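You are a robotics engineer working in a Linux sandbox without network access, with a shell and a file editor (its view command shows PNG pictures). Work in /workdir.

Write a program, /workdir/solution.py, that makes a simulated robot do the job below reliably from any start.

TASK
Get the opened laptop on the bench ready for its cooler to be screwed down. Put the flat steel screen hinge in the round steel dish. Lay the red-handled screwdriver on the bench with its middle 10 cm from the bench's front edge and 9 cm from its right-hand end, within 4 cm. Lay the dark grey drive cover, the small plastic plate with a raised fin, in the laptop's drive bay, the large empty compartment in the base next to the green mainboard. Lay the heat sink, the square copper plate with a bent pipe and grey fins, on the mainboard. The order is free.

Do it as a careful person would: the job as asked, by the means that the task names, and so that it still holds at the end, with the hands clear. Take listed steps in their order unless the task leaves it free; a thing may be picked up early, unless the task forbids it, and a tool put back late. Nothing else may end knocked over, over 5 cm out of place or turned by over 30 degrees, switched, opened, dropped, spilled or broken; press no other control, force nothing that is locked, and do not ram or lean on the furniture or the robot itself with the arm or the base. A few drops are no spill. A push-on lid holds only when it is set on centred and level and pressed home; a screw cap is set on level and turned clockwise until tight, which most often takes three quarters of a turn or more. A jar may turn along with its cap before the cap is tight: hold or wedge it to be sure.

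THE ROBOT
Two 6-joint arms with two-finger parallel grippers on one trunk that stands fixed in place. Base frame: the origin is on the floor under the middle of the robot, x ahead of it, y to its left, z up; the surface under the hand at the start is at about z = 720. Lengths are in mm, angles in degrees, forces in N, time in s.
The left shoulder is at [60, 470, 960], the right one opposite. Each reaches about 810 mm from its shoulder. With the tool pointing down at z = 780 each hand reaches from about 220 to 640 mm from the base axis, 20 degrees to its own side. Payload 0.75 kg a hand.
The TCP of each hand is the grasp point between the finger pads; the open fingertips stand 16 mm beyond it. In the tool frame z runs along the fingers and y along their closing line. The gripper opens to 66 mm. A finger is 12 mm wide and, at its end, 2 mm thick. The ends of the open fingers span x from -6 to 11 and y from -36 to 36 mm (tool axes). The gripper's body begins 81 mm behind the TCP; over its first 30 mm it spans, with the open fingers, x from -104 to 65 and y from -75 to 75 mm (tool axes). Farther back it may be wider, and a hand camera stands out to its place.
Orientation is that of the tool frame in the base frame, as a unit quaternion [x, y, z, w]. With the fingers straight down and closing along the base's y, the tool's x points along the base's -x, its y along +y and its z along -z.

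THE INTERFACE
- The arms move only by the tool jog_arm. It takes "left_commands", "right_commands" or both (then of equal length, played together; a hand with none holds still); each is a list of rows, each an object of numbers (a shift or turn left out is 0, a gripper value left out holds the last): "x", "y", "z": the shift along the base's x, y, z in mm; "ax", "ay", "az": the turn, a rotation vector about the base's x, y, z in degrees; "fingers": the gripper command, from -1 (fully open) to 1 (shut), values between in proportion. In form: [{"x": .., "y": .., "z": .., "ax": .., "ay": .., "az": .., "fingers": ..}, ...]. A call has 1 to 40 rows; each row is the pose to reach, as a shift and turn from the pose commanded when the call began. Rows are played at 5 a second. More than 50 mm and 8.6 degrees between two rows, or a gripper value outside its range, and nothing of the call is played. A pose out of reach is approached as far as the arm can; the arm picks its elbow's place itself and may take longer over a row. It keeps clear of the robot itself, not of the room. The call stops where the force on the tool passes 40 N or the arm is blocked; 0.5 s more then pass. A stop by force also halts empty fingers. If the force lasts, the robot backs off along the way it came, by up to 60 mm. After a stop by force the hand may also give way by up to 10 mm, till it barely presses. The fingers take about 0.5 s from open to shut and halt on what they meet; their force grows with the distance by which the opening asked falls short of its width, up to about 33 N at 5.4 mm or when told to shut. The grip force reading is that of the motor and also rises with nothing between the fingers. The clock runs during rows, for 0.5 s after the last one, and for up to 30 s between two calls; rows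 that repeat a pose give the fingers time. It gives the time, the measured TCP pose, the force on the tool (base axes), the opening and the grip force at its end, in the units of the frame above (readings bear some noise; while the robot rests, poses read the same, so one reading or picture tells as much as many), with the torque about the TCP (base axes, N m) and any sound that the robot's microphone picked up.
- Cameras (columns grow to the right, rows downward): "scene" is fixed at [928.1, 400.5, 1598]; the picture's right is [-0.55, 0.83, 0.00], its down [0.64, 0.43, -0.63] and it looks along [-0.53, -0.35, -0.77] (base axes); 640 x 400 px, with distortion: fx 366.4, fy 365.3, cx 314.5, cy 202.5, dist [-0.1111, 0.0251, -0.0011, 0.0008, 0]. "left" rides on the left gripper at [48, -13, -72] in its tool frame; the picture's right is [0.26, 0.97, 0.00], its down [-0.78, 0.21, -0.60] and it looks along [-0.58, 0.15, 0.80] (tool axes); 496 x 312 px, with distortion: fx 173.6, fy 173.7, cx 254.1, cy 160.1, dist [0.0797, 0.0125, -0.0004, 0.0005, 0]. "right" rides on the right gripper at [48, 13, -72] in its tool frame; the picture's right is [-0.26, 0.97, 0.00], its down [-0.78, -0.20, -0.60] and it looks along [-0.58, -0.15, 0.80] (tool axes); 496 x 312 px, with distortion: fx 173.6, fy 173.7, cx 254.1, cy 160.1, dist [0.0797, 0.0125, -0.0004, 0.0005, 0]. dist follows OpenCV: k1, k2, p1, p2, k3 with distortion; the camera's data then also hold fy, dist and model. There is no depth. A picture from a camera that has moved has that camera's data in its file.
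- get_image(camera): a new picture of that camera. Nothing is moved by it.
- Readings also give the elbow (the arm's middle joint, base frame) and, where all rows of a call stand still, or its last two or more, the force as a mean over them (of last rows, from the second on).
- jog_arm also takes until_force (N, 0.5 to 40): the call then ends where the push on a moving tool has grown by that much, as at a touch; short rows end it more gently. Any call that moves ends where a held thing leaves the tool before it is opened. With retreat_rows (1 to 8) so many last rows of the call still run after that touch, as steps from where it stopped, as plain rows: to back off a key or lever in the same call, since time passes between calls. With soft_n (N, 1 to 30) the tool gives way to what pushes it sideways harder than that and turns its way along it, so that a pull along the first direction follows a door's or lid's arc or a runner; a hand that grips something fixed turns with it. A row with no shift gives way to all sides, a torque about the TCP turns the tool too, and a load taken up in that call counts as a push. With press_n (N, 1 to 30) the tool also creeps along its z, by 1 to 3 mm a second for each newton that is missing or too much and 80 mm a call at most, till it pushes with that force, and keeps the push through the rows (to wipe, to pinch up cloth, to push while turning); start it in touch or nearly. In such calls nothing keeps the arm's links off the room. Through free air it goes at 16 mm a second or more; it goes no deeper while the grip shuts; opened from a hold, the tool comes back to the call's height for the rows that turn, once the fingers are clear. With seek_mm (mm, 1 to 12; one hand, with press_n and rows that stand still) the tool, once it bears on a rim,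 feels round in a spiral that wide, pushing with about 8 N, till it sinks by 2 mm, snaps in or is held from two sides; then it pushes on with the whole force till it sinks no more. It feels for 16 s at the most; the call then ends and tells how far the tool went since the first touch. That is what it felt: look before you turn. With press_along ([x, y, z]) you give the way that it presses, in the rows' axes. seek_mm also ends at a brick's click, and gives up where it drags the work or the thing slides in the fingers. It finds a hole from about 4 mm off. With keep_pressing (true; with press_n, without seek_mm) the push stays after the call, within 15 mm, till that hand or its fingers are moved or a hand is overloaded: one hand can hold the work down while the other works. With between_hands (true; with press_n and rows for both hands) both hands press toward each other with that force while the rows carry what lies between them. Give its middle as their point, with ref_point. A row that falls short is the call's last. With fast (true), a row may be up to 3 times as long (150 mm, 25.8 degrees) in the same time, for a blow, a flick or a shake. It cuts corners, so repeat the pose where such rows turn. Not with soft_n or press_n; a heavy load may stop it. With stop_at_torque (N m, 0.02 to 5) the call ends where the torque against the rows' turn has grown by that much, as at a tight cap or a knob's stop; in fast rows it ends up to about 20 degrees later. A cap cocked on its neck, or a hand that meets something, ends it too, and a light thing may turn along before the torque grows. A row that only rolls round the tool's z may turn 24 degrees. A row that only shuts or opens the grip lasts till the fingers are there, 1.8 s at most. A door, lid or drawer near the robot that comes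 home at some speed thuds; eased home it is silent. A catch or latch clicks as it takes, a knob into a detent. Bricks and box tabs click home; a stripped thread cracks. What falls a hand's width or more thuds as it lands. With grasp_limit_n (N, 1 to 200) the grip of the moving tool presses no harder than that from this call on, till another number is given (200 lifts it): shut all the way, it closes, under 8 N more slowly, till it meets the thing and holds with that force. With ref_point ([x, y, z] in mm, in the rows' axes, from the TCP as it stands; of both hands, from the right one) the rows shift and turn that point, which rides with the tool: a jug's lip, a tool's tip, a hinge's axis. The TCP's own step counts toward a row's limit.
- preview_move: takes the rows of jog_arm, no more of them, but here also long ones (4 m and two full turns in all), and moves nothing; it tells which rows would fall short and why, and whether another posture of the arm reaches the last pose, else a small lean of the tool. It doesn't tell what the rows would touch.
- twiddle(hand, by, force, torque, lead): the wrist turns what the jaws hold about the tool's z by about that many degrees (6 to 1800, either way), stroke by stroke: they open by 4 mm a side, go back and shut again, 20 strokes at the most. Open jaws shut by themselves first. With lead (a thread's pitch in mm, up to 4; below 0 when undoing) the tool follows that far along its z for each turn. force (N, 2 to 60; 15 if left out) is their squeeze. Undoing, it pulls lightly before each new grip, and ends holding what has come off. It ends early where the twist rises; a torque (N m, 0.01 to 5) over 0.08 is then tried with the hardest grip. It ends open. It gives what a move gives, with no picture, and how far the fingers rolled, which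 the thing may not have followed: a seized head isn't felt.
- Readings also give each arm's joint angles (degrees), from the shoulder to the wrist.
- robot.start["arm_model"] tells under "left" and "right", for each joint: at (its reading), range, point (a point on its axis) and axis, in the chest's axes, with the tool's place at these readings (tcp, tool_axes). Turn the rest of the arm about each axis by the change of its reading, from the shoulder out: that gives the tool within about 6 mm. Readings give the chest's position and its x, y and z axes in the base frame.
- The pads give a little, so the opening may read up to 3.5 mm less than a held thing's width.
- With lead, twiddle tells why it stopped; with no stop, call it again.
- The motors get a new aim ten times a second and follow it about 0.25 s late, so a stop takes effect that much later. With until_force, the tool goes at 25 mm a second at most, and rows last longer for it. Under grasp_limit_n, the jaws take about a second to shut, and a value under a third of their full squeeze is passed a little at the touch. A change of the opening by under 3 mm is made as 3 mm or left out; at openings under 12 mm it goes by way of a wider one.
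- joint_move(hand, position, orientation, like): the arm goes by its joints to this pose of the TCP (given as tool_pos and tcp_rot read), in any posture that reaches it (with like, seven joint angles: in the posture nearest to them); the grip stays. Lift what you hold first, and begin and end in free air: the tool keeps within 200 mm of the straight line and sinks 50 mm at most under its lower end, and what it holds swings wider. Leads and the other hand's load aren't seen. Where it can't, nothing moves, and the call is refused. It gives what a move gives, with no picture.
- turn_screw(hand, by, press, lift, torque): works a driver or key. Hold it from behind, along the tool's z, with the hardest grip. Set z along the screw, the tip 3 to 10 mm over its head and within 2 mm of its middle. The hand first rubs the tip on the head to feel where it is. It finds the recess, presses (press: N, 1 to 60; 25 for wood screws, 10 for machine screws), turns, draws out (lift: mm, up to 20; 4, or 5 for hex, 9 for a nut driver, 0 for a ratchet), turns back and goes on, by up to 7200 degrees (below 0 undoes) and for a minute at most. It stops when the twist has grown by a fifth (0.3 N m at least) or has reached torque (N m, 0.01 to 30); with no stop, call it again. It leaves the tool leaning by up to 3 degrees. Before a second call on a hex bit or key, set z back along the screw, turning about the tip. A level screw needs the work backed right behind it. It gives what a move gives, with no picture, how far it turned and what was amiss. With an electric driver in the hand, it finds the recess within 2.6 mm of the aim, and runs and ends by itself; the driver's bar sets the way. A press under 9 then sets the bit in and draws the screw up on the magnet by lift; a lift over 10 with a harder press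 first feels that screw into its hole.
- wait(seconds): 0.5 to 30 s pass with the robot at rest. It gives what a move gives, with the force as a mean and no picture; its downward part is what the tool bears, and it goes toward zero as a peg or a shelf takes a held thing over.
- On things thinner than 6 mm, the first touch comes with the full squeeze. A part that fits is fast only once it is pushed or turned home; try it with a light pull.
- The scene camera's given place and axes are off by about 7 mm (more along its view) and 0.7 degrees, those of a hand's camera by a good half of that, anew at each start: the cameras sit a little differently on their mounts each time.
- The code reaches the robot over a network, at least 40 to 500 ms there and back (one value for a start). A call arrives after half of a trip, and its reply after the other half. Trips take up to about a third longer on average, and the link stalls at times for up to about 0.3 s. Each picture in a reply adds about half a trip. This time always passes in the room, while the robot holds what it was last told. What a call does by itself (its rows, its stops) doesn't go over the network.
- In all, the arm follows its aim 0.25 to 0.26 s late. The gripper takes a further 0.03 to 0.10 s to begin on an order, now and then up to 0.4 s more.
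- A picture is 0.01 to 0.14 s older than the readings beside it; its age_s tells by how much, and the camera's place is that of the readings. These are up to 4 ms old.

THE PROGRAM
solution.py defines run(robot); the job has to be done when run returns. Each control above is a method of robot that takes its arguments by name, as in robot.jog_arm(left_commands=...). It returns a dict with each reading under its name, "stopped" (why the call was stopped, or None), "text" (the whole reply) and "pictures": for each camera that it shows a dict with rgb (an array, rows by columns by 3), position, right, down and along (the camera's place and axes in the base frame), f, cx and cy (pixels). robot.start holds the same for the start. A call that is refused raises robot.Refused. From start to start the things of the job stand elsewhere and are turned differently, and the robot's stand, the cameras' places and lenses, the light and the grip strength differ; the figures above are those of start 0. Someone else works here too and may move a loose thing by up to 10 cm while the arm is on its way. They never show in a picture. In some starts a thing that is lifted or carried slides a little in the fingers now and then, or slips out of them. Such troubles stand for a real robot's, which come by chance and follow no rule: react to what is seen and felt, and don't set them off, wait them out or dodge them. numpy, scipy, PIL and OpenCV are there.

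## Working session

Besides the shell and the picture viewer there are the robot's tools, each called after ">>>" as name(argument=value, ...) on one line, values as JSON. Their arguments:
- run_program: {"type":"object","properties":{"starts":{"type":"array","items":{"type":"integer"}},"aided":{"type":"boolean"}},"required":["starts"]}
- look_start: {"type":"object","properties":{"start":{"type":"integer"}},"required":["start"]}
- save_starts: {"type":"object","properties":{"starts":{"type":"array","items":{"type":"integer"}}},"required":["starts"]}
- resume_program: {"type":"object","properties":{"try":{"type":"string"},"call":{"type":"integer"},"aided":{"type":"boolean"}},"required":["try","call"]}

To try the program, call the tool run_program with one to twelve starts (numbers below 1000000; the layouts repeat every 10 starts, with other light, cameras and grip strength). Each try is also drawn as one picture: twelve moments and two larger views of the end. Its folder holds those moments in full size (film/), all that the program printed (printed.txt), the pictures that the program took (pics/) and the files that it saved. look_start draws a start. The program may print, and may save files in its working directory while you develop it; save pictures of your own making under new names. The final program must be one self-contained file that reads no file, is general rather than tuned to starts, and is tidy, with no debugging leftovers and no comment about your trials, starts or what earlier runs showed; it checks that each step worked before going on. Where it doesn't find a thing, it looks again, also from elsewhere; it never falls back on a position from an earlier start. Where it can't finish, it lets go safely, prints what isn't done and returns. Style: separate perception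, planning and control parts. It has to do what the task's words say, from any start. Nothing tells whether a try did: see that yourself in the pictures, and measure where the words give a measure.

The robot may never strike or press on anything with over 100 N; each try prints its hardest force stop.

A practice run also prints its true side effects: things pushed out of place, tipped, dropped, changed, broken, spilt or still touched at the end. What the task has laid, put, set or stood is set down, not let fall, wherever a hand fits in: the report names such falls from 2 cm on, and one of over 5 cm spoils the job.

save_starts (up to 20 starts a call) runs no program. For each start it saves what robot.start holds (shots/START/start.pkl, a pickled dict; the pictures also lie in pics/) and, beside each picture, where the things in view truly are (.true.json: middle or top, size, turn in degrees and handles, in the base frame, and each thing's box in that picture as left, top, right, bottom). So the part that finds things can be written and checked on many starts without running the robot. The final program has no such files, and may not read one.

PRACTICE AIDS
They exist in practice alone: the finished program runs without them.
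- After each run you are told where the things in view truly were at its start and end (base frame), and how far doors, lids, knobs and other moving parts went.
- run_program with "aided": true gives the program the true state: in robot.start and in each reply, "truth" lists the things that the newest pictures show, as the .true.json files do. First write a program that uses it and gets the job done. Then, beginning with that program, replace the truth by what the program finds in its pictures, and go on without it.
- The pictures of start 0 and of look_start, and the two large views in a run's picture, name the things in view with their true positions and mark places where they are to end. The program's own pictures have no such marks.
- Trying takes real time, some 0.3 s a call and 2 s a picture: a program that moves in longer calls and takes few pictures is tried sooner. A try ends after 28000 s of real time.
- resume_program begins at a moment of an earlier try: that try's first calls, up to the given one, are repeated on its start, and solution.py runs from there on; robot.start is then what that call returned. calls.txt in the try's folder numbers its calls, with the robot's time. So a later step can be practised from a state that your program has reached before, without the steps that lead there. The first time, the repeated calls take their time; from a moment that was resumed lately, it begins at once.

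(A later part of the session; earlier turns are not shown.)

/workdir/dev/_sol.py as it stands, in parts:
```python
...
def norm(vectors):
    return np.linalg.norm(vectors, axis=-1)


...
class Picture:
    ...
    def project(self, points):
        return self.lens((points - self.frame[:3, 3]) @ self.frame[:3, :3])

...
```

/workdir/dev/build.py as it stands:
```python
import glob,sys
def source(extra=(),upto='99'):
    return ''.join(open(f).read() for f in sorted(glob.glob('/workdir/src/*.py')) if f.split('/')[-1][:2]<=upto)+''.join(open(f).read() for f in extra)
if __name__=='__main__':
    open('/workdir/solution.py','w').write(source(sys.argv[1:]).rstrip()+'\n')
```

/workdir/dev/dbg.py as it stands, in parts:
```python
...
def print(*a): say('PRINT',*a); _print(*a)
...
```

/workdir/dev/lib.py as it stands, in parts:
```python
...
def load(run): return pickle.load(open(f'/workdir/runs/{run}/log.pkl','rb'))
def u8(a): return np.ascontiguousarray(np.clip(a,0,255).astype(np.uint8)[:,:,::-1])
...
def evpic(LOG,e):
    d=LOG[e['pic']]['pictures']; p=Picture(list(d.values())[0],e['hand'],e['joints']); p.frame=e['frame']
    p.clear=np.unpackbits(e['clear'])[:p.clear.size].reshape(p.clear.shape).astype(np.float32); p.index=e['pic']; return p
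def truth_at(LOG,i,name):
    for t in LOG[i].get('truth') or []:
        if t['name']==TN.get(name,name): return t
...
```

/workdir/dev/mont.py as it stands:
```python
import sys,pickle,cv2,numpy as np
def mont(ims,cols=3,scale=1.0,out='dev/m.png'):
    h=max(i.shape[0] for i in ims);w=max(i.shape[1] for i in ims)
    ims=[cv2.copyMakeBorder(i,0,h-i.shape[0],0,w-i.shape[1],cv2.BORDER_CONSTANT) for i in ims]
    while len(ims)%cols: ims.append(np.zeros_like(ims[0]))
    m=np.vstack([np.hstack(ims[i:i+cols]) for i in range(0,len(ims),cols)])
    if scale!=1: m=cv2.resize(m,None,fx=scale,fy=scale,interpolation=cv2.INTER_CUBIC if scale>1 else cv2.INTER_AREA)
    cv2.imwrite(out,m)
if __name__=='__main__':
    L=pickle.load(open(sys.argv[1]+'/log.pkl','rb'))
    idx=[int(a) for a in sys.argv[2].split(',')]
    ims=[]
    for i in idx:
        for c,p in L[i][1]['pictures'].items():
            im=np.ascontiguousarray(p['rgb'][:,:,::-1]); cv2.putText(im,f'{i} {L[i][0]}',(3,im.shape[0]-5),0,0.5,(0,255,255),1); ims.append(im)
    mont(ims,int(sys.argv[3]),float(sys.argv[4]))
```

```bash
cd /workdir/dev; cat > t122.py <<'E'
# when did the laptop move?  t122.py run
from lib import *
LOG,EV=load(sys.argv[1]); last=None
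for i,d in enumerate(LOG):
    for t in d.get('truth') or []:
        if t['name']=='green mainboard':
            c=np.array(t['centre'])
            if last is None or norm(c-last[1])>1.5: print('board',last and last[0],'->',i,c)
            last=(i,c) if last is None or norm(c-last[1])>1.5 else (i,last[1])
for i,d in enumerate(LOG):
    f=d.get('right_contact_force')
    if f and norm(np.array(f))>27: print(i,f,d['right_tool_pos'],d['right_joint angles'])
E
python3 t122.py 042_start254; sed -n '/^\[598\]/,/^\[674\]/p' ../runs/042_start254/dbg.txt | cut -c1-150
```

```text
board None -> 0 [424.  18. 734.]
board 215 -> 216 [425.  20. 734.]
board 267 -> 268 [427.  21. 734.]
board 356 -> 357 [427.  24. 734.]
board 436 -> 437 [428.  26. 734.]
board 464 -> 465 [432.  25. 771.]
board 466 -> 467 [412.  13. 734.]
24 [-15.3, -25.0, -4.4] [390.7, -2.6, 901.4] [57.7, 45.5, 0.0, 50.2, -8.7, 79.3, 58.6]
30 [-18.3, -21.7, -2.1] [431.0, 4.9, 867.1] [52.0, 47.1, 0.0, 54.4, 0.1, 64.5, 34.6]
34 [-16.7, -26.7, 0.5] [419.1, 13.5, 840.4] [57.4, 54.0, 0.0, 46.4, -12.6, 71.8, 133.0]
52 [-24.6, -11.7, 2.9] [573.2, -219.6, 787.3] [27.8, 53.7, 0.0, 56.6, -5.5, 66.3, 111.2]
98 [-11.3, -25.4, -1.4] [347.1, -40.2, 897.0] [64.1, 45.4, 0.0, 54.0, -20.8, 92.6, 123.7]
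126 [-15.2, -26.2, -5.2] [390.1, -3.4, 903.7] [58.9, 46.1, 0.0, 49.0, -12.2, 81.1, 58.4]
138 [-20.1, -18.4, -2.2] [440.7, -124.6, 886.9] [42.2, 43.1, 0.0, 57.3, 0.0, 88.1, 42.1]
145 [-20.0, -18.9, 1.2] [444.6, -118.8, 815.6] [41.4, 50.3, 0.0, 57.8, 2.7, 81.5, 37.2]
154 [-15.1, -26.8, -4.4] [390.5, -3.3, 904.4] [59.0, 46.3, 0.0, 48.5, -12.5, 81.5, 58.1]
165 [-21.8, -19.6, -4.3] [441.6, -117.5, 888.3] [41.8, 45.0, 0.0, 53.5, 2.3, 90.6, 39.0]
172 [-20.6, -18.5, 0.9] [446.6, -117.5, 816.5] [41.4, 50.6, 0.0, 57.1, 2.5, 81.6, 37.2]
174 [15.0, 22.7, -5.2] [400.8, -89.0, 817.8] [56.4, 47.6, 0.0, 65.4, -22.0, 77.8, 120.9]
181 [-15.3, -26.7, -4.3] [390.6, -2.9, 904.9] [58.9, 46.3, 0.0, 48.4, -12.3, 81.5, 57.6]
192 [-20.9, -19.1, -2.9] [442.3, -117.9, 887.7] [42.2, 45.4, 0.0, 53.0, 1.1, 91.0, 40.8]
199 [-19.8, -19.3, 0.0] [446.3, -116.2, 816.6] [41.5, 51.0, 0.0, 56.3, 2.7, 82.4, 37.5]
201 [15.6, 22.7, -4.7] [399.5, -86.1, 818.1] [56.7, 47.7, 0.0, 65.1, -21.9, 77.7, 120.8]
208 [-14.6, -27.0, -4.4] [390.4, -3.2, 904.2] [59.0, 46.2, 0.0, 48.8, -12.5, 81.3, 57.9]
219 [-21.3, -19.3, -3.4] [445.0, -118.0, 888.4] [41.6, 46.1, 0.0, 51.6, 2.1, 91.8, 39.3]
226 [-20.3, -18.8, 1.2] [449.2, -115.1, 815.8] [41.3, 51.8, 0.0, 54.8, 2.7, 83.0, 37.5]
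228 [14.9, 22.7, -5.6] [402.4, -87.2, 816.6] [56.4, 48.2, 0.0, 64.6, -22.2, 77.9, 120.9]
235 [-14.2, -25.9, -5.2] [390.3, -3.4, 905.8] [59.0, 46.1, 0.0, 48.6, -12.6, 81.6, 58.0]
246 [-21.6, -20.1, -2.9] [449.4, -119.3, 888.1] [42.1, 46.2, 0.0, 51.2, -0.1, 91.5, 42.1]
253 [-21.2, -18.8, -0.5] [447.6, -113.3, 831.3] [41.7, 50.2, 0.0, 54.8, 2.5, 84.2, 38.0]
255 [15.2, 23.5, -5.0] [400.5, -83.1, 834.2] [56.8, 47.1, 0.0, 63.0, -21.8, 80.4, 120.3]
262 [-15.6, -27.1, -4.0] [391.3, -2.2, 905.1] [58.9, 46.7, 0.0, 47.7, -12.3, 81.9, 57.9]
271 [-22.9, -20.0, -2.4] [445.8, -115.0, 887.0] [42.2, 46.5, 0.0, 51.1, 1.1, 91.6, 41.1]
278 [-21.2, -19.8, 0.2] [449.9, -113.0, 831.8] [41.4, 50.9, 0.0, 53.5, 2.8, 85.0, 38.0]
280 [14.9, 22.9, -4.6] [404.4, -84.1, 834.2] [56.6, 47.5, 0.0, 62.4, -22.3, 80.7, 120.1]
287 [-15.0, -26.2, -5.2] [393.3, -2.7, 904.5] [58.7, 46.8, 0.0, 47.5, -12.3, 81.9, 57.8]
297 [-22.4, -20.6, -4.9] [446.5, -111.7, 904.0] [42.0, 46.9, 0.0, 47.1, 2.4, 95.3, 39.9]
304 [-21.0, -19.0, -0.3] [450.4, -112.9, 831.2] [41.5, 50.9, 0.0, 53.5, 2.5, 84.8, 38.2]
306 [15.5, 22.8, -3.5] [404.6, -84.6, 834.8] [56.4, 47.4, 0.0, 62.3, -22.0, 80.8, 119.8]
367 [-22.5, -19.4, -1.0] [450.6, -112.3, 833.0] [41.5, 51.0, 0.0, 52.9, 2.7, 85.4, 38.1]
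369 [15.2, 22.1, -4.6] [405.2, -83.8, 832.7] [56.4, 47.9, 0.0, 62.0, -22.1, 80.8, 119.9]
376 [-15.9, -27.3, -4.6] [393.9, -0.8, 904.9] [58.8, 47.9, 0.0, 45.5, -12.4, 83.2, 57.9]
386 [-21.4, -19.6, -3.4] [449.5, -114.7, 887.4] [42.1, 46.7, 0.0, 50.5, 0.7, 91.4, 41.8]
393 [-20.9, -19.9, 1.1] [451.4, -111.5, 816.1] [41.5, 52.4, 0.0, 53.6, 2.6, 83.2, 37.8]
402 [-17.0, -29.3, -4.9] [393.2, 2.7, 905.0] [59.0, 48.8, 0.0, 43.7, -12.2, 84.0, 57.6]
411 [-23.7, -18.8, -3.0] [448.0, -113.0, 888.1] [42.1, 47.3, 0.0, 49.3, 1.2, 92.5, 40.9]
418 [-21.8, -20.6, 0.5] [450.7, -111.3, 815.9] [41.6, 52.5, 0.0, 53.4, 2.6, 83.4, 37.6]
420 [15.8, 22.5, -5.3] [404.8, -82.8, 818.1] [56.5, 49.2, 0.0, 62.3, -22.0, 79.3, 120.3]
427 [-15.5, -26.7, -3.7] [395.3, 0.1, 906.0] [58.8, 48.0, 0.0, 44.9, -12.4, 83.3, 58.0]
446 [-22.1, -20.0, -0.7] [451.1, -110.7, 831.8] [41.7, 51.6, 0.0, 52.1, 2.4, 85.8, 37.9]
448 [16.9, 24.5, -3.8] [404.9, -81.0, 833.5] [56.5, 48.4, 0.0, 60.7, -21.7, 81.6, 119.9]
455 [-16.0, -27.7, -5.1] [394.1, 2.3, 904.5] [58.9, 48.4, 0.0, 44.5, -12.3, 83.4, 58.0]
470 [-22.2, -21.0, -4.0] [448.9, -115.1, 888.2] [42.2, 46.9, 0.0, 50.0, 0.4, 92.0, 40.0]
501 [-17.4, -29.6, -5.6] [399.7, 6.6, 904.0] [59.7, 50.6, 0.0, 41.0, -15.2, 84.7, 58.5]
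533 [-13.5, -25.1, -2.8] [383.8, -7.4, 904.0] [60.4, 44.0, 0.0, 53.3, -15.6, 79.2, 60.6]
556 [-24.1, -17.7, 0.9] [500.7, -170.1, 815.3] [34.5, 53.8, 0.0, 51.0, -0.8, 85.0, 32.3]
565 [-14.7, -24.8, -3.9] [384.5, -9.1, 904.8] [60.2, 44.3, 0.0, 52.5, -15.3, 80.2, 60.1]
585 [-26.5, -19.6, -4.1] [503.2, -164.6, 888.8] [35.1, 49.9, 0.0, 44.2, -1.4, 94.2, 33.9]
587 [17.2, 23.5, -1.8] [428.6, -104.0, 878.3] [53.6, 45.5, 0.0, 57.9, -23.5, 87.6, 113.4]
592 [-24.9, -17.0, 0.9] [499.2, -171.1, 815.6] [34.5, 53.1, 0.0, 52.3, -0.7, 84.3, 32.2]
594 [18.2, 19.5, -5.2] [451.8, -141.6, 817.7] [49.2, 47.1, 0.0, 67.1, -25.0, 76.4, 114.4]
639 [-19.1, -20.2, 2.4] [462.5, -147.1, 790.0] [44.8, 54.3, 0.0, 57.1, -16.0, 82.2, -60.7]
649 [19.9, 20.4, -5.2] [462.8, -141.6, 794.6] [46.1, 51.1, 0.0, 62.5, -18.9, 76.2, -54.7]
668 [-23.3, -16.6, 0.6] [496.5, -170.7, 815.1] [34.7, 52.5, 0.0, 53.7, -0.7, 83.4, 32.3]
670 [17.8, 19.8, -5.3] [449.2, -142.2, 818.1] [49.4, 46.5, 0.0, 68.1, -24.9, 76.0, 114.3]
677 [-14.6, -25.3, -4.0] [384.6, -6.0, 903.3] [60.5, 44.0, 0.0, 53.6, -15.9, 78.4, 60.9]
679 [-19.5, -18.9, 2.4] [458.6, -151.4, 792.3] [44.5, 54.6, 0.0, 56.4, -15.1, 84.7, 124.9]
690 [20.4, 20.0, -5.7] [461.2, -146.3, 798.7] [45.4, 50.0, 0.0, 63.6, -17.6, 76.4, 129.9]
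703 [16.6, 21.4, -2.4] [427.4, -111.3, 882.7] [53.3, 43.6, 0.0, 60.6, -23.6, 86.7, 113.9]
708 [-22.7, -16.5, 1.0] [492.1, -171.4, 813.9] [35.0, 51.6, 0.0, 55.6, -0.8, 82.5, 32.8]
717 [-13.7, -25.3, -4.2] [382.9, -4.6, 902.0] [60.5, 44.1, 0.0, 53.6, -15.4, 78.3, 60.4]
719 [-19.5, -21.0, 3.1] [453.0, -142.9, 790.5] [48.0, 57.5, 0.0, 52.9, -21.5, 88.6, -45.1]
721 [-17.3, -20.2, 6.2] [453.6, -140.1, 753.5] [48.9, 62.5, 0.0, 51.0, -23.6, 86.4, -42.9]
[598] askew hinge 45 [ 476.6 -149.2  720.3] y104 t6 q0.68 s1.00 look1  T [ 470. -146.  723.] y103 t174 z717.0
[600] find dish [ 501.7 -284.9  720. ] y0 t0 q0.66 s0.92   T [ 497. -288.  741.] y-93 t0 z720.0
[602] find screwdriver [ 377.7 -349.3  720. ] y149 t0 q0.74 s1.00   T [ 374. -351.  728.] y149 t30 z715.0
[604] find dish [ 501.9 -285.   720. ] y0 t0 q0.64 s0.91 next q0.40 s0.69  T [ 497. -288.  741.] y-93 t0 z720.0
[604] plan dish right w5 cost 1.7 lean 0 roll 0 goal [ -60.9 -263.7    0. ] y-1 t0
[606] find dish [ 500.5 -284.2  720. ] y0 t0 q0.71 s0.82   T [ 497. -288.  741.] y-93 t0 z720.0
[608] gone? dish False q0.76 s0.56 d0  T [ 497. -288.  741.] y-93 t0 z720.0
[611] lowered open 22.5 miss [0.3 0.4 2.2] f [2.0, 1.9, 4.7]
[612] fingers 0 5.4
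[614] dragged open 4.2 miss [1.1 0.1 0.7] f [13.7, 8.8, -0.4]
[615] fingers 23 23.7
[618] find dish [ 391.3 -198.5  720. ] y0 t0 q0.73 s0.84   T [ 386. -202.  741.] y-93 t0 z720.0
[620] find hinge [ 476.8 -148.6  720. ] y107 t0 q0.63 s0.52 next q0.52 s0.70  T [ 470. -146.  723.] y103 t174 z717.0
[622] find dish [ 390.6 -198.1  720. ] y0 t0 q0.71 s0.83   T [ 386. -202.  741.] y-93 t0 z720.0
[622] plan dish right w5 cost 1.5 lean 0 roll 0 goal [ -85.2 -294.4    0. ] y-1 t0
[624] find dish [ 389.7 -197.4  720. ] y0 t0 q0.81 s0.77   T [ 386. -202.  741.] y-93 t0 z720.0
[626] gone? dish False q0.84 s0.51 d0  T [ 386. -202.  741.] y-93 t0 z720.0
[630] lowered open 23.4 miss [-1.9 -2.8 -0.3] f [8.4, 9.8, -5.3]
[631] fingers 0 5.4
[634] dragged open 6.3 miss [-2.2  3.1  1.6] f [2.5, 11.3, 11.7]
[635] fingers 23 23.7
[638] find dish [ 365.3 -213.   720. ] y1 t0 q0.73 s0.98   T [ 361. -217.  741.] y-87 t0 z720.0
[638] plan hinge right w18.3 cost 31.8 lean -16 roll 5 goal [ -82.1 -281.    14.5] y90 t0
[640] find hinge [ 476.4 -147.8  720. ] y104 t0 q0.60 s1.00 next q0.46 s0.35  T [ 470. -146.  723.] y103 t174 z717.0
[645] lowered open 36.0 miss [-0.9 -0.   1. ] f [-7.9, -8.5, 4.1]
[646] fingers 0 23.1
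[648] tipped? hinge True 0.6s  T [ 467. -148.  768.] y100 t174 z761.0
[658] lowered open 23.1 miss [-0.1  0.6  1.5] f [-4.0, -4.8, 4.3]
[659] fingers 36 36.0
[660] PRINT hinge: the hinge has tipped between the fingers
[667] askew hinge 130 [ 472.7 -150.5  720.3] y100 t5 q0.68 s1.00 look1  T [ 467. -148.  723.] y99 t174 z717.0
[674] askew hinge 45 [ 472.7 -150.7  720. ] y100 t5 q0.68 s1.00 look1  T [ 467. -148.  723.] y99 t174 z717.0
```

```bash
cd /workdir/dev; python3 - <<'E'
from lib import *
for r,a,b in (('042_start254',440,470),('042_start256',95,170)):
    LOG,EV=load(r); print(r,[(e['pic'],e['kind']) for e in EV if a<=e.get('pic',-1)<=b])
E
sed -n '/^\[452\]/,/^\[470\]/p' ../runs/042_start254/dbg.txt | cut -c1-150;  sed -n '/DROP/,/^\[170\]/p' ../runs/042_start256/dbg.txt | cut -c1-150
```

```text
042_start254 [(440, 'askew'), (442, 'askew'), (445, 'askew'), (447, 'askew'), (449, 'askew'), (452, 'askew'), (454, 'cand'), (458, 'cand'), (466, 'tipped')]
042_start256 [(99, 'askew'), (101, 'askew'), (104, 'askew'), (106, 'askew'), (108, 'askew'), (111, 'askew'), (113, 'cand'), (117, 'cand'), (119, 'cand'), (121, 'cand'), (123, 'cand'), (125, 'gone'), (129, 'askew'), (131, 'askew'), (134, 'askew'), (136, 'cand'), (138, 'cand'), (140, 'cand'), (142, 'cand'), (144, 'cand'), (146, 'cand'), (148, 'cand'), (150, 'cand'), (152, 'cand'), (155, 'cand'), (157, 'cand'), (159, 'cand'), (161, 'cand'), (163, 'cand'), (165, 'cand'), (169, 'cand')]
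[452] askew hinge 45 [423.1 -88.9 731.3] y-170 t32 q0.66 s0.94 look1  T [413. -95. 734.] y193 t150 z717.0
[454] find dish [ 409.2 -249.1  720. ] y0 t0 q0.65 s0.94 next q0.33 s0.72  T [ 405. -253.  741.] y-93 t0 z720.0
[456] plan hinge right w18.3 cost 72.7 lean -16 roll -5 goal [ -51.2 -330.9   14.5] y-180 t0
[458] find hinge [423.  -89.2 731.1] y-170 t32 q0.69 s1.00   T [413. -95. 734.] y193 t150 z717.0
[462] lowered open 36.6 miss [ 0.1 -0.2  1.7] f [0.2, -0.8, 3.9]
[464] fingers 0 24.6
[466] tipped? hinge True 0.5s  T [416. -96. 777.] y183 t151 z757.0
[468] fingers 36 36.0
[469] PRINT hinge: the hinge has tipped between the fingers
[476] askew hinge 130 [ 429.7 -147.   720.4] y139 t9 q0.65 s1.00 look1  T [ 421. -146.  723.] y139 t174 z717.0
[483] askew hinge 45 [ 430.1 -146.6  720.4] y139 t6 q0.59 s1.00 look1  T [ 421. -146.  723.] y139 t174 z717.0
[485] find dish [ 409.5 -248.7  720. ] y0 t0 q0.65 s0.91 next q0.35 s0.67  T [ 405. -253.  741.] y-93 t0 z720.0
[485] plan dish right w5 cost 1.6 lean 0 roll 0 goal [  41.6 -368.7    0. ] y0 t0
[487] find dish [ 408.1 -248.5  720. ] y0 t0 q0.74 s0.85   T [ 405. -253.  741.] y-93 t0 z720.0
[489] gone? dish False q0.78 s0.56 d1  T [ 405. -253.  741.] y-93 t0 z720.0
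[492] lowered open 23.1 miss [-2.3 -2.2  1.5] f [10.3, 8.6, -4.5]
[493] fingers 0 5.4
[496] dragged open 5.4 miss [-0.5  2.5  0. ] f [-10.9, 1.4, 8.4]
[497] fingers 23 22.5
[500] find dish [ 502.  -284.7  720. ] y0 t0 q0.66 s0.93   T [ 497. -288.  741.] y-93 t0 z720.0
[502] plan hinge right w18.3 cost 1.9 lean 0 roll 0 goal [  53.8 -354.3   14.5] y119 t0
[505] find hinge [ 429.4 -145.8  720. ] y140 t0 q0.69 s1.00   T [ 421. -146.  723.] y139 t174 z717.0
[513] lowered open 36.0 miss [1.2 1.3 2.5] f [2.3, 1.9, 10.0]
[514] fingers 0 0.0
[515] fingers 36 36.0
[516] PRINT hinge: the fingers missed the hinge
[523] askew hinge 130 [ 434.4 -138.3  719.6] y141 t5 q0.67 s1.00 look1  T [ 425. -138.  723.] y141 t174 z717.0
[530] askew hinge 45 [ 434.6 -137.9  720.6] y141 t4 q0.70 s1.00 look1  T [ 425. -138.  723.] y141 t174 z717.0
[532] find dish [ 501.8 -284.6  720. ] y0 t0 q0.67 s0.92   T [ 497. -288.  741.] y-93 t0 z720.0
[534] plan hinge right w18.3 cost 8.1 lean 8 roll 0 goal [  53.7 -354.1   14.5] y120 t0
[536] find hinge [ 434.4 -138.   720. ] y141 t0 q0.56 s1.00 next q0.62 s0.50  T [ 425. -138.  723.] y141 t174 z717.0
[540] lowered open 36.0 miss [-1.  -0.6  2.2] f [-10.4, -11.6, 6.2]
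[541] fingers 0 23.1
[543] tipped? hinge True 0.5s  T [ 421. -143.  766.] y139 t175 z760.0
[546] DROP wall 16 near 120
[547] fingers 36 36.0
[548] PRINT hinge: the hinge has tipped between the fingers
[555] askew hinge 130 [ 479.  -146.6  720.3] y106 t6 q0.63 s1.00 look1  T [ 473. -144.  723.] y106 t174 z717.0
[562] askew hinge 45 [ 479.6 -146.9  720.5] y106 t5 q0.69 s1.00 look1  T [ 473. -144.  723.] y106 t174 z717.0
[564] find dish [ 501.8 -284.9  720. ] y0 t0 q0.64 s0.91 next q0.39 s0.70  T [ 497. -288.  741.] y-93 t0 z720.0
[566] plan hinge right w18.3 cost 12.3 lean 16 roll 0 goal [  53.6 -354.5   14.5] y90 t0
[569] find hinge [ 479.3 -145.7  720. ] y107 t0 q0.68 s0.99   T [ 473. -144.  723.] y106 t174 z717.0
[572] lowered open 36.0 miss [-1.8 -0.1  1.2] f [-16.6, -10.6, 5.1]
[573] fingers 0 23.4
[575] tipped? hinge True 0.5s  T [ 469. -148.  767.] y103 t176 z761.0
[582] lowered open 23.4 miss [0.4 0.1 1.7] f [-10.7, -7.7, 5.9]
[583] fingers 36 36.3
[584] PRINT hinge: the hinge has tipped between the fingers
[591] askew hinge 130 [ 476.3 -149.2  719.3] y103 t5 q0.68 s1.00 look1  T [ 470. -146.  723.] y103 t174 z717.0
[598] askew hinge 45 [ 476.6 -149.2  720.3] y104 t6 q0.68 s1.00 look1  T [ 470. -146.  723.] y103 t174 z717.0
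[600] find dish [ 501.7 -284.9  720. ] y0 t0 q0.66 s0.92   T [ 497. -288.  741.] y-93 t0 z720.0
[602] find screwdriver [ 377.7 -349.3  720. ] y149 t0 q0.74 s1.00   T [ 374. -351.  728.] y149 t30 z715.0
[604] find dish [ 501.9 -285.   720. ] y0 t0 q0.64 s0.91 next q0.40 s0.69  T [ 497. -288.  741.] y-93 t0 z720.0
[604] plan dish right w5 cost 1.7 lean 0 roll 0 goal [ -60.9 -263.7    0. ] y-1 t0
[606] find dish [ 500.5 -284.2  720. ] y0 t0 q0.71 s0.82   T [ 497. -288.  741.] y-93 t0 z720.0
[608] gone? dish False q0.76 s0.56 d0  T [ 497. -288.  741.] y-93 t0 z720.0
[611] lowered open 22.5 miss [0.3 0.4 2.2] f [2.0, 1.9, 4.7]
[612] fingers 0 5.4
[614] dragged open 4.2 miss [1.1 0.1 0.7] f [13.7, 8.8, -0.4]
[615] fingers 23 23.7
[618] find dish [ 391.3 -198.5  720. ] y0 t0 q0.73 s0.84   T [ 386. -202.  741.] y-93 t0 z720.0
[620] find hinge [ 476.8 -148.6  720. ] y107 t0 q0.63 s0.52 next q0.52 s0.70  T [ 470. -146.  723.] y103 t174 z717.0
[622] find dish [ 390.6 -198.1  720. ] y0 t0 q0.71 s0.83   T [ 386. -202.  741.] y-93 t0 z720.0
[622] plan dish right w5 cost 1.5 lean 0 roll 0 goal [ -85.2 -294.4    0. ] y-1 t0
[624] find dish [ 389.7 -197.4  720. ] y0 t0 q0.81 s0.77   T [ 386. -202.  741.] y-93 t0 z720.0
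[626] gone? dish False q0.84 s0.51 d0  T [ 386. -202.  741.] y-93 t0 z720.0
[630] lowered open 23.4 miss [-1.9 -2.8 -0.3] f [8.4, 9.8, -5.3]
[631] fingers 0 5.4
[634] dragged open 6.3 miss [-2.2  3.1  1.6] f [2.5, 11.3, 11.7]
[635] fingers 23 23.7
[638] find dish [ 365.3 -213.   720. ] y1 t0 q0.73 s0.98   T [ 361. -217.  741.] y-87 t0 z720.0
[638] plan hinge right w18.3 cost 31.8 lean -16 roll 5 goal [ -82.1 -281.    14.5] y90 t0
[640] find hinge [ 476.4 -147.8  720. ] y104 t0 q0.60 s1.00 next q0.46 s0.35  T [ 470. -146.  723.] y103 t174 z717.0
[645] lowered open 36.0 miss [-0.9 -0.   1. ] f [-7.9, -8.5, 4.1]
[646] fingers 0 23.1
[648] tipped? hinge True 0.6s  T [ 467. -148.  768.] y100 t174 z761.0
[658] lowered open 23.1 miss [-0.1  0.6  1.5] f [-4.0, -4.8, 4.3]
[659] fingers 36 36.0
[660] PRINT hinge: the hinge has tipped between the fingers
[667] askew hinge 130 [ 472.7 -150.5  720.3] y100 t5 q0.68 s1.00 look1  T [ 467. -148.  723.] y99 t174 z717.0
[674] askew hinge 45 [ 472.7 -150.7  720. ] y100 t5 q0.68 s1.00 look1  T [ 467. -148.  723.] y99 t174 z717.0
[676] find dish [ 365.4 -213.2  720. ] y1 t0 q0.80 s0.86   T [ 361. -217.  741.] y-87 t0 z720.0
[678] plan hinge right w18.3 cost 38.6 lean 16 roll -5 goal [ -82.2 -281.3   14.5] y90 t0
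[680] find hinge [ 472.  -150.4  720. ] y99 t0 q0.71 s1.00   T [ 467. -148.  723.] y99 t174 z717.0
[686] lowered open 36.0 miss [0.6 0.2 1. ] f [-7.1, -6.3, 6.6]
[687] fingers 0 23.1
[689] tipped? hinge True 0.5s  T [ 466. -146.  771.] y96 t175 z764.0
[698] lowered open 23.1 miss [-2.2 -0.4  0.1] f [-15.9, -16.3, 6.7]
[699] fingers 36 36.0
[700] PRINT hinge: the hinge has tipped between the fingers
[707] askew hinge 130 [ 467.5 -151.1  720.2] y95 t5 q0.68 s1.00 look1  T [ 462. -148.  723.] y95 t174 z717.0
[714] askew hinge 45 [ 467.7 -151.4  720.1] y95 t5 q0.68 s1.00 look1  T [ 462. -148.  723.] y95 t174 z717.0
[716] find dish [ 366.  -215.8  720. ] y1 t0 q0.79 s0.88   T [ 361. -217.  741.] y-87 t0 z720.0
[718] plan hinge right w18.3 cost 42.2 lean -26 roll 0 goal [ -81.8 -283.8   14.5] y60 t0
[720] find hinge [ 467.2 -149.9  720. ] y95 t0 q0.53 s1.00 next q0.59 s0.42  T [ 462. -148.  723.] y95 t174 z717.0
[726] lowered open 36.0 miss [0.4 0.2 1.4] f [-6.0, -5.1, 5.9]
[727] fingers 0 23.1
[729] tipped? hinge False 0.5s  T [ 458. -153.  766.] y92 t173 z759.0
[731] gone? dish False q0.83 s0.69 d3  T [ 361. -217.  741.] y-87 t0 z720.0
[737] lowered open 23.1 miss [2.9 2.5 0.7] f [-0.6, -0.5, 2.0]
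[738] fingers 36 36.3
[741] find hinge [ 366.5 -213.8  734.5] y59 t0 q0.69 s1.00   T [ 365. -213.  737.] y59 t174 z731.0
[743] find screwdriver [ 377.7 -349.   720. ] y149 t0 q0.74 s1.00   T [ 374. -351.  728.] y149 t30 z715.0
[745] find dish [ 365.7 -212.8  720. ] y1 t0 q0.74 s0.91   T [ 361. -217.  741.] y-87 t0 z720.0
[747] find hinge [ 366.4 -214.   734.5] y59 t0 q0.66 s1.00   T [ 365. -213.  737.] y59 t174 z731.0
[748] PRINT All four things are at their places.
[748] PRINT calls 749 pics 236 cpu 749
[94] DROP wall 4 near 68
[95] fingers 36 36.0
[96] PRINT hinge: dropped on purpose
[104] askew hinge 130 [434.2 -54.2 731. ] y173 t30 q0.50 s0.99 look1  T [429. -57. 733.] y176 t153 z717.0
[111] askew hinge 45 [434.6 -54.6 731.3] y173 t30 q0.52 s0.97 look1  T [429. -57. 733.] y176 t153 z717.0
[113] find dish [ 379.6 -138.3  720. ] y0 t0 q0.77 s0.84   T [ 379. -138.  741.] y1 t0 z720.0
[115] plan hinge right w18.3 cost 61.5 lean 0 roll 0 goal [-122.7 -259.5   14.5] y180 t0
[117] find hinge NONE next q0.44 s1.00  T [429. -57. 733.] y176 t153 z717.0
[119] find hinge NONE next q0.48 s0.52  T [429. -57. 733.] y176 t153 z717.0
[121] find hinge [434.5 -54.3 731.4] y172 t30 q0.66 s1.00   T [429. -57. 733.] y176 t153 z717.0
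[121] plan hinge right w18.3 cost 58.5 lean 0 roll 0 goal [-122.7 -259.5   14.5] y180 t0
[123] find hinge [435.2 -55.3 731. ] y173 t30 q0.45 s1.00   T [429. -57. 733.] y176 t153 z717.0
[125] gone? hinge True q0.38 s0.89 d2  T [429. -57. 733.] y176 t153 z717.0
[126] fingers 44 43.9
[127] PRINT hinge: the hinge has been moved
[134] askew hinge 130 [533.6 -49.3 736.8] y-43 t63 q0.45 s0.64 look1  T [429. -57. 733.] y176 t153 z717.0
[136] find hinge NONE next q0.47 s0.43  T [429. -57. 733.] y176 t153 z717.0
[138] find hinge NONE next q0.51 s0.67  T [429. -57. 733.] y176 t153 z717.0
[140] guess hinge NONE next q0.51 s0.51  T [429. -57. 733.] y176 t153 z717.0
[142] find hinge NONE next q0.45 s0.54  T [429. -57. 733.] y176 t153 z717.0
[144] find hinge NONE next q0.38 s1.00  T [429. -57. 733.] y176 t153 z717.0
[146] find hinge NONE next q0.62 s0.50  T [429. -57. 733.] y176 t153 z717.0
[148] find hinge NONE next q0.37 s0.55  T [429. -57. 733.] y176 t153 z717.0
[150] find hinge NONE next q0.46 s0.83  T [429. -57. 733.] y176 t153 z717.0
[152] find hinge NONE next q0.38 s1.00  T [429. -57. 733.] y176 t153 z717.0
[155] find hinge NONE next q0.55 s0.37  T [429. -57. 733.] y176 t153 z717.0
[157] find hinge NONE next q0.92 s0.23  T [429. -57. 733.] y176 t153 z717.0
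[159] find hinge NONE   T [429. -57. 733.] y176 t153 z717.0
[161] find hinge NONE next q0.36 s0.33  T [429. -57. 733.] y176 t153 z717.0
[163] find hinge NONE   T [429. -57. 733.] y176 t153 z717.0
[165] find hinge NONE next q0.57 s0.45  T [429. -57. 733.] y176 t153 z717.0
[165] PRINT hinge: the hinge is not found
[169] find screwdriver [ 423.6 -291.5  720. ] y-94 t0 q0.68 s1.00   T [ 423. -293.  728.] y-94 t30 z715.0
[171] find dish [ 390.3 -131.7  720. ] y0 t0 q0.68 s0.89   T [ 389. -134.  741.] y6 t0 z720.0
[178] askew hinge 130 [433.  -55.3 733. ] y173 t23 q0.42 s0.93 look1  T [429. -57. 733.] y176 t153 z717.0
[180] find hinge NONE next q0.68 s0.36  T [429. -57. 733.] y176 t153 z717.0
[182] find hinge NONE next q0.54 s0.48  T [429. -57. 733.] y176 t153 z717.0
[184] guess hinge NONE next q0.53 s0.51  T [429. -57. 733.] y176 t153 z717.0
[186] find hinge NONE next q0.67 s0.35  T [429. -57. 733.] y176 t153 z717.0
[188] find hinge NONE next q0.43 s0.66  T [429. -57. 733.] y176 t153 z717.0
[190] find hinge NONE next q0.46 s0.80  T [429. -57. 733.] y176 t153 z717.0
[192] find hinge NONE next q0.47 s0.58  T [429. -57. 733.] y176 t153 z717.0
[194] find hinge NONE next q0.63 s0.27  T [429. -57. 733.] y176 t153 z717.0
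[196] find hinge NONE next q0.35 s1.00  T [429. -57. 733.] y176 t153 z717.0
[199] find hinge NONE next q0.57 s0.37  T [429. -57. 733.] y176 t153 z717.0
[201] find hinge NONE next q0.93 s0.21  T [429. -57. 733.] y176 t153 z717.0
[203] find hinge NONE   T [429. -57. 733.] y176 t153 z717.0
[205] find hinge NONE next q0.36 s0.34  T [429. -57. 733.] y176 t153 z717.0
[207] find hinge NONE next q0.40 s0.26  T [429. -57. 733.] y176 t153 z717.0
[209] find hinge [743.1 776.4 720. ] y-35 t0 q0.70 s0.67 next q0.62 s0.43  T [429. -57. 733.] y176 t153 z717.0
[212] find dish [ 390.5 -131.9  720. ] y0 t0 q0.70 s0.81 next q0.36 s0.64  T [ 389. -134.  741.] y6 t0 z720.0
[212] PRINT hinge: no hand can move the hinge
[219] askew hinge 130 [737.9 816.2 727.1] y-116 t40 q0.53 s0.55 look1  T [429. -57. 733.] y176 t153 z717.0
[225] askew hinge 45 [743.3 788.5 738.3] y4 t52 q0.44 s0.59 look1  T [429. -57. 733.] y176 t153 z717.0
[227] find hinge NONE next q0.31 s1.00  T [429. -57. 733.] y176 t153 z717.0
[229] find hinge NONE next q0.33 s0.99  T [429. -57. 733.] y176 t153 z717.0
[231] guess hinge NONE next q0.52 s0.53  T [429. -57. 733.] y176 t153 z717.0
[233] find hinge NONE next q0.55 s0.73  T [429. -57. 733.] y176 t153 z717.0
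[235] find hinge NONE next q0.45 s0.59  T [429. -57. 733.] y176 t153 z717.0
[237] find hinge NONE   T [429. -57. 733.] y176 t153 z717.0
[239] find hinge NONE next q0.57 s0.21  T [429. -57. 733.] y176 t153 z717.0
[241] find hinge NONE next q0.48 s0.54  T [429. -57. 733.] y176 t153 z717.0
[243] find hinge NONE next q0.38 s1.00  T [429. -57. 733.] y176 t153 z717.0
[245] find hinge NONE next q0.43 s0.95  T [429. -57. 733.] y176 t153 z717.0
[247] find hinge NONE next q0.48 s0.62  T [429. -57. 733.] y176 t153 z717.0
[250] find hinge NONE next q0.50 s0.52  T [429. -57. 733.] y176 t153 z717.0
[252] find hinge NONE next q0.40 s0.64  T [429. -57. 733.] y176 t153 z717.0
[254] find hinge NONE next q0.61 s0.33  T [429. -57. 733.] y176 t153 z717.0
[256] find hinge NONE next q0.39 s0.67  T [429. -57. 733.] y176 t153 z717.0
[256] PRINT hinge: the hinge is not found
[257] PRINT Not done: the hinge is not in the dish.
[257] PRINT calls 258 pics 111 cpu 342
```

```bash
cd /workdir/dev; python3 - <<'E'
from lib import *
ims=[]
for run,idx in (('042_start254',(447,449,458,466,648)),('042_start256',(106,108,121,123,125,129,131))):
    LOG,EV=load(run)
    for i in idx:
        e=[e for e in EV if e.get('pic')==i][0]; p=evpic(LOG,e); t=truth_at(LOG,i,'hinge')
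        c=p.project(np.array(t['centre'],float)); im=cv2.resize(u8(p.rgb),None,fx=2.5,fy=2.5,interpolation=cv2.INTER_CUBIC)
        x,y=(c*2.5).astype(int); x=np.clip(x,200,im.shape[1]-200); y=np.clip(y,160,im.shape[0]-160)
        im=im[y-160:y+160,x-200:x+200].copy(); cv2.putText(im,f'{run[-3:]}:{i}',(3,310),0,0.6,(0,255,255),2); ims.append(im)
mont(ims,4,1,'m.png')
E
```

```text
(no output)
```

View /workdir/dev/m.png

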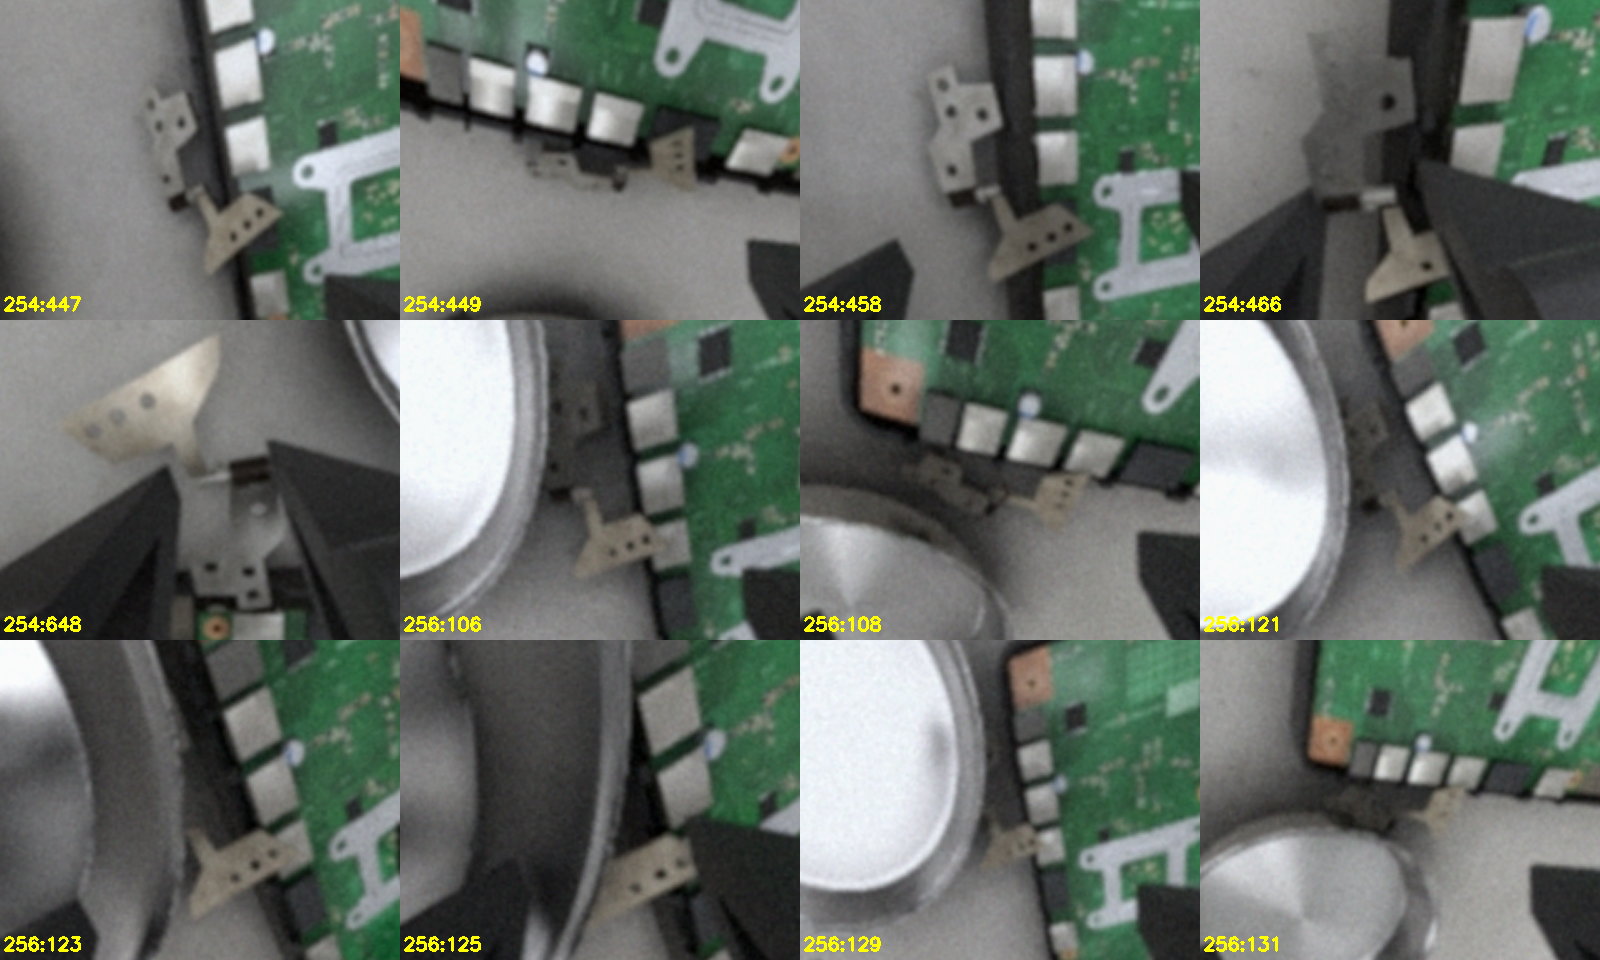

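```bash
cd /workdir; ls src dev | head -100; wc -l src/*; md5sum solution.py dev/final_v32.py
```

```text
dev:
T1.png
T3.png
T4.png
_sol.py
askew.pkl
base.py
base2.py
build.py
cams.pkl
dbg.py
dl.sh
e.py
e1.py
e2.py
e3.py
e4.py
ed.py
final_v31.py
final_v32.py
fm_005_start0_left.npy
fm_005_start0_right.npy
fm_005_start18_left.npy
fm_005_start18_right.npy
fm_005_start2_left.npy
fm_005_start2_right.npy
fm_005_start9_left.npy
fm_005_start9_right.npy
gauge.npy
geo.py
ims_dish.pkl
ims_driv.pkl
ims_heat.pkl
ims_hing.pkl
ims_scre.pkl
kin.py
lib.py
lint.py
m.png
m0.png
m1.png
m2.png
mkset.py
mont.py
probe.py
proxy.py
q.sh
rbuild.py
replay.py
res_dish.pkl
res_driv.pkl
res_heat.pkl
res_hing.pkl
res_scre.pkl
set.pkl
sh.sh
src_v32
t1.py
t10.py
t100.py
t101.py
t102.py
t103.py
t104.py
t105.py
t106.py
t107.py
t108.py
t109.py
t11.py
t110.py
t111.py
t12.py
t120.py
t121.py
t122.py
t13.py
t2.py
t20.py
t21.py
t22.py
t23.py
t24.py
t25.py
t26.py
t27.py
t28.py
t29.py
t3.py
t30.py
t31.py
t32.py
t33.py
t34.py
t4.py
t40.py
t41.py
t42.py
t43.py
t44.py
    28 src/00_head.py
   233 src/10_geometry.py
    43 src/20_shapes.py
   178 src/21_things.py
    62 src/22_room.py
   128 src/30_picture.py
   113 src/31_board.py
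   256 src/32_outline.py
    70 src/33_calib.py
    33 src/34_bench.py
   196 src/35_eyes.py
   177 src/50_plan.py
   147 src/51_tasks.py
   149 src/60_arm.py
   372 src/70_job.py
  2185 total
3eb806b8895a90af7b66f07d3ddcc780  solution.py
70ed1ac67ffae21c5b98c2693fb22431  dev/final_v32.py
```

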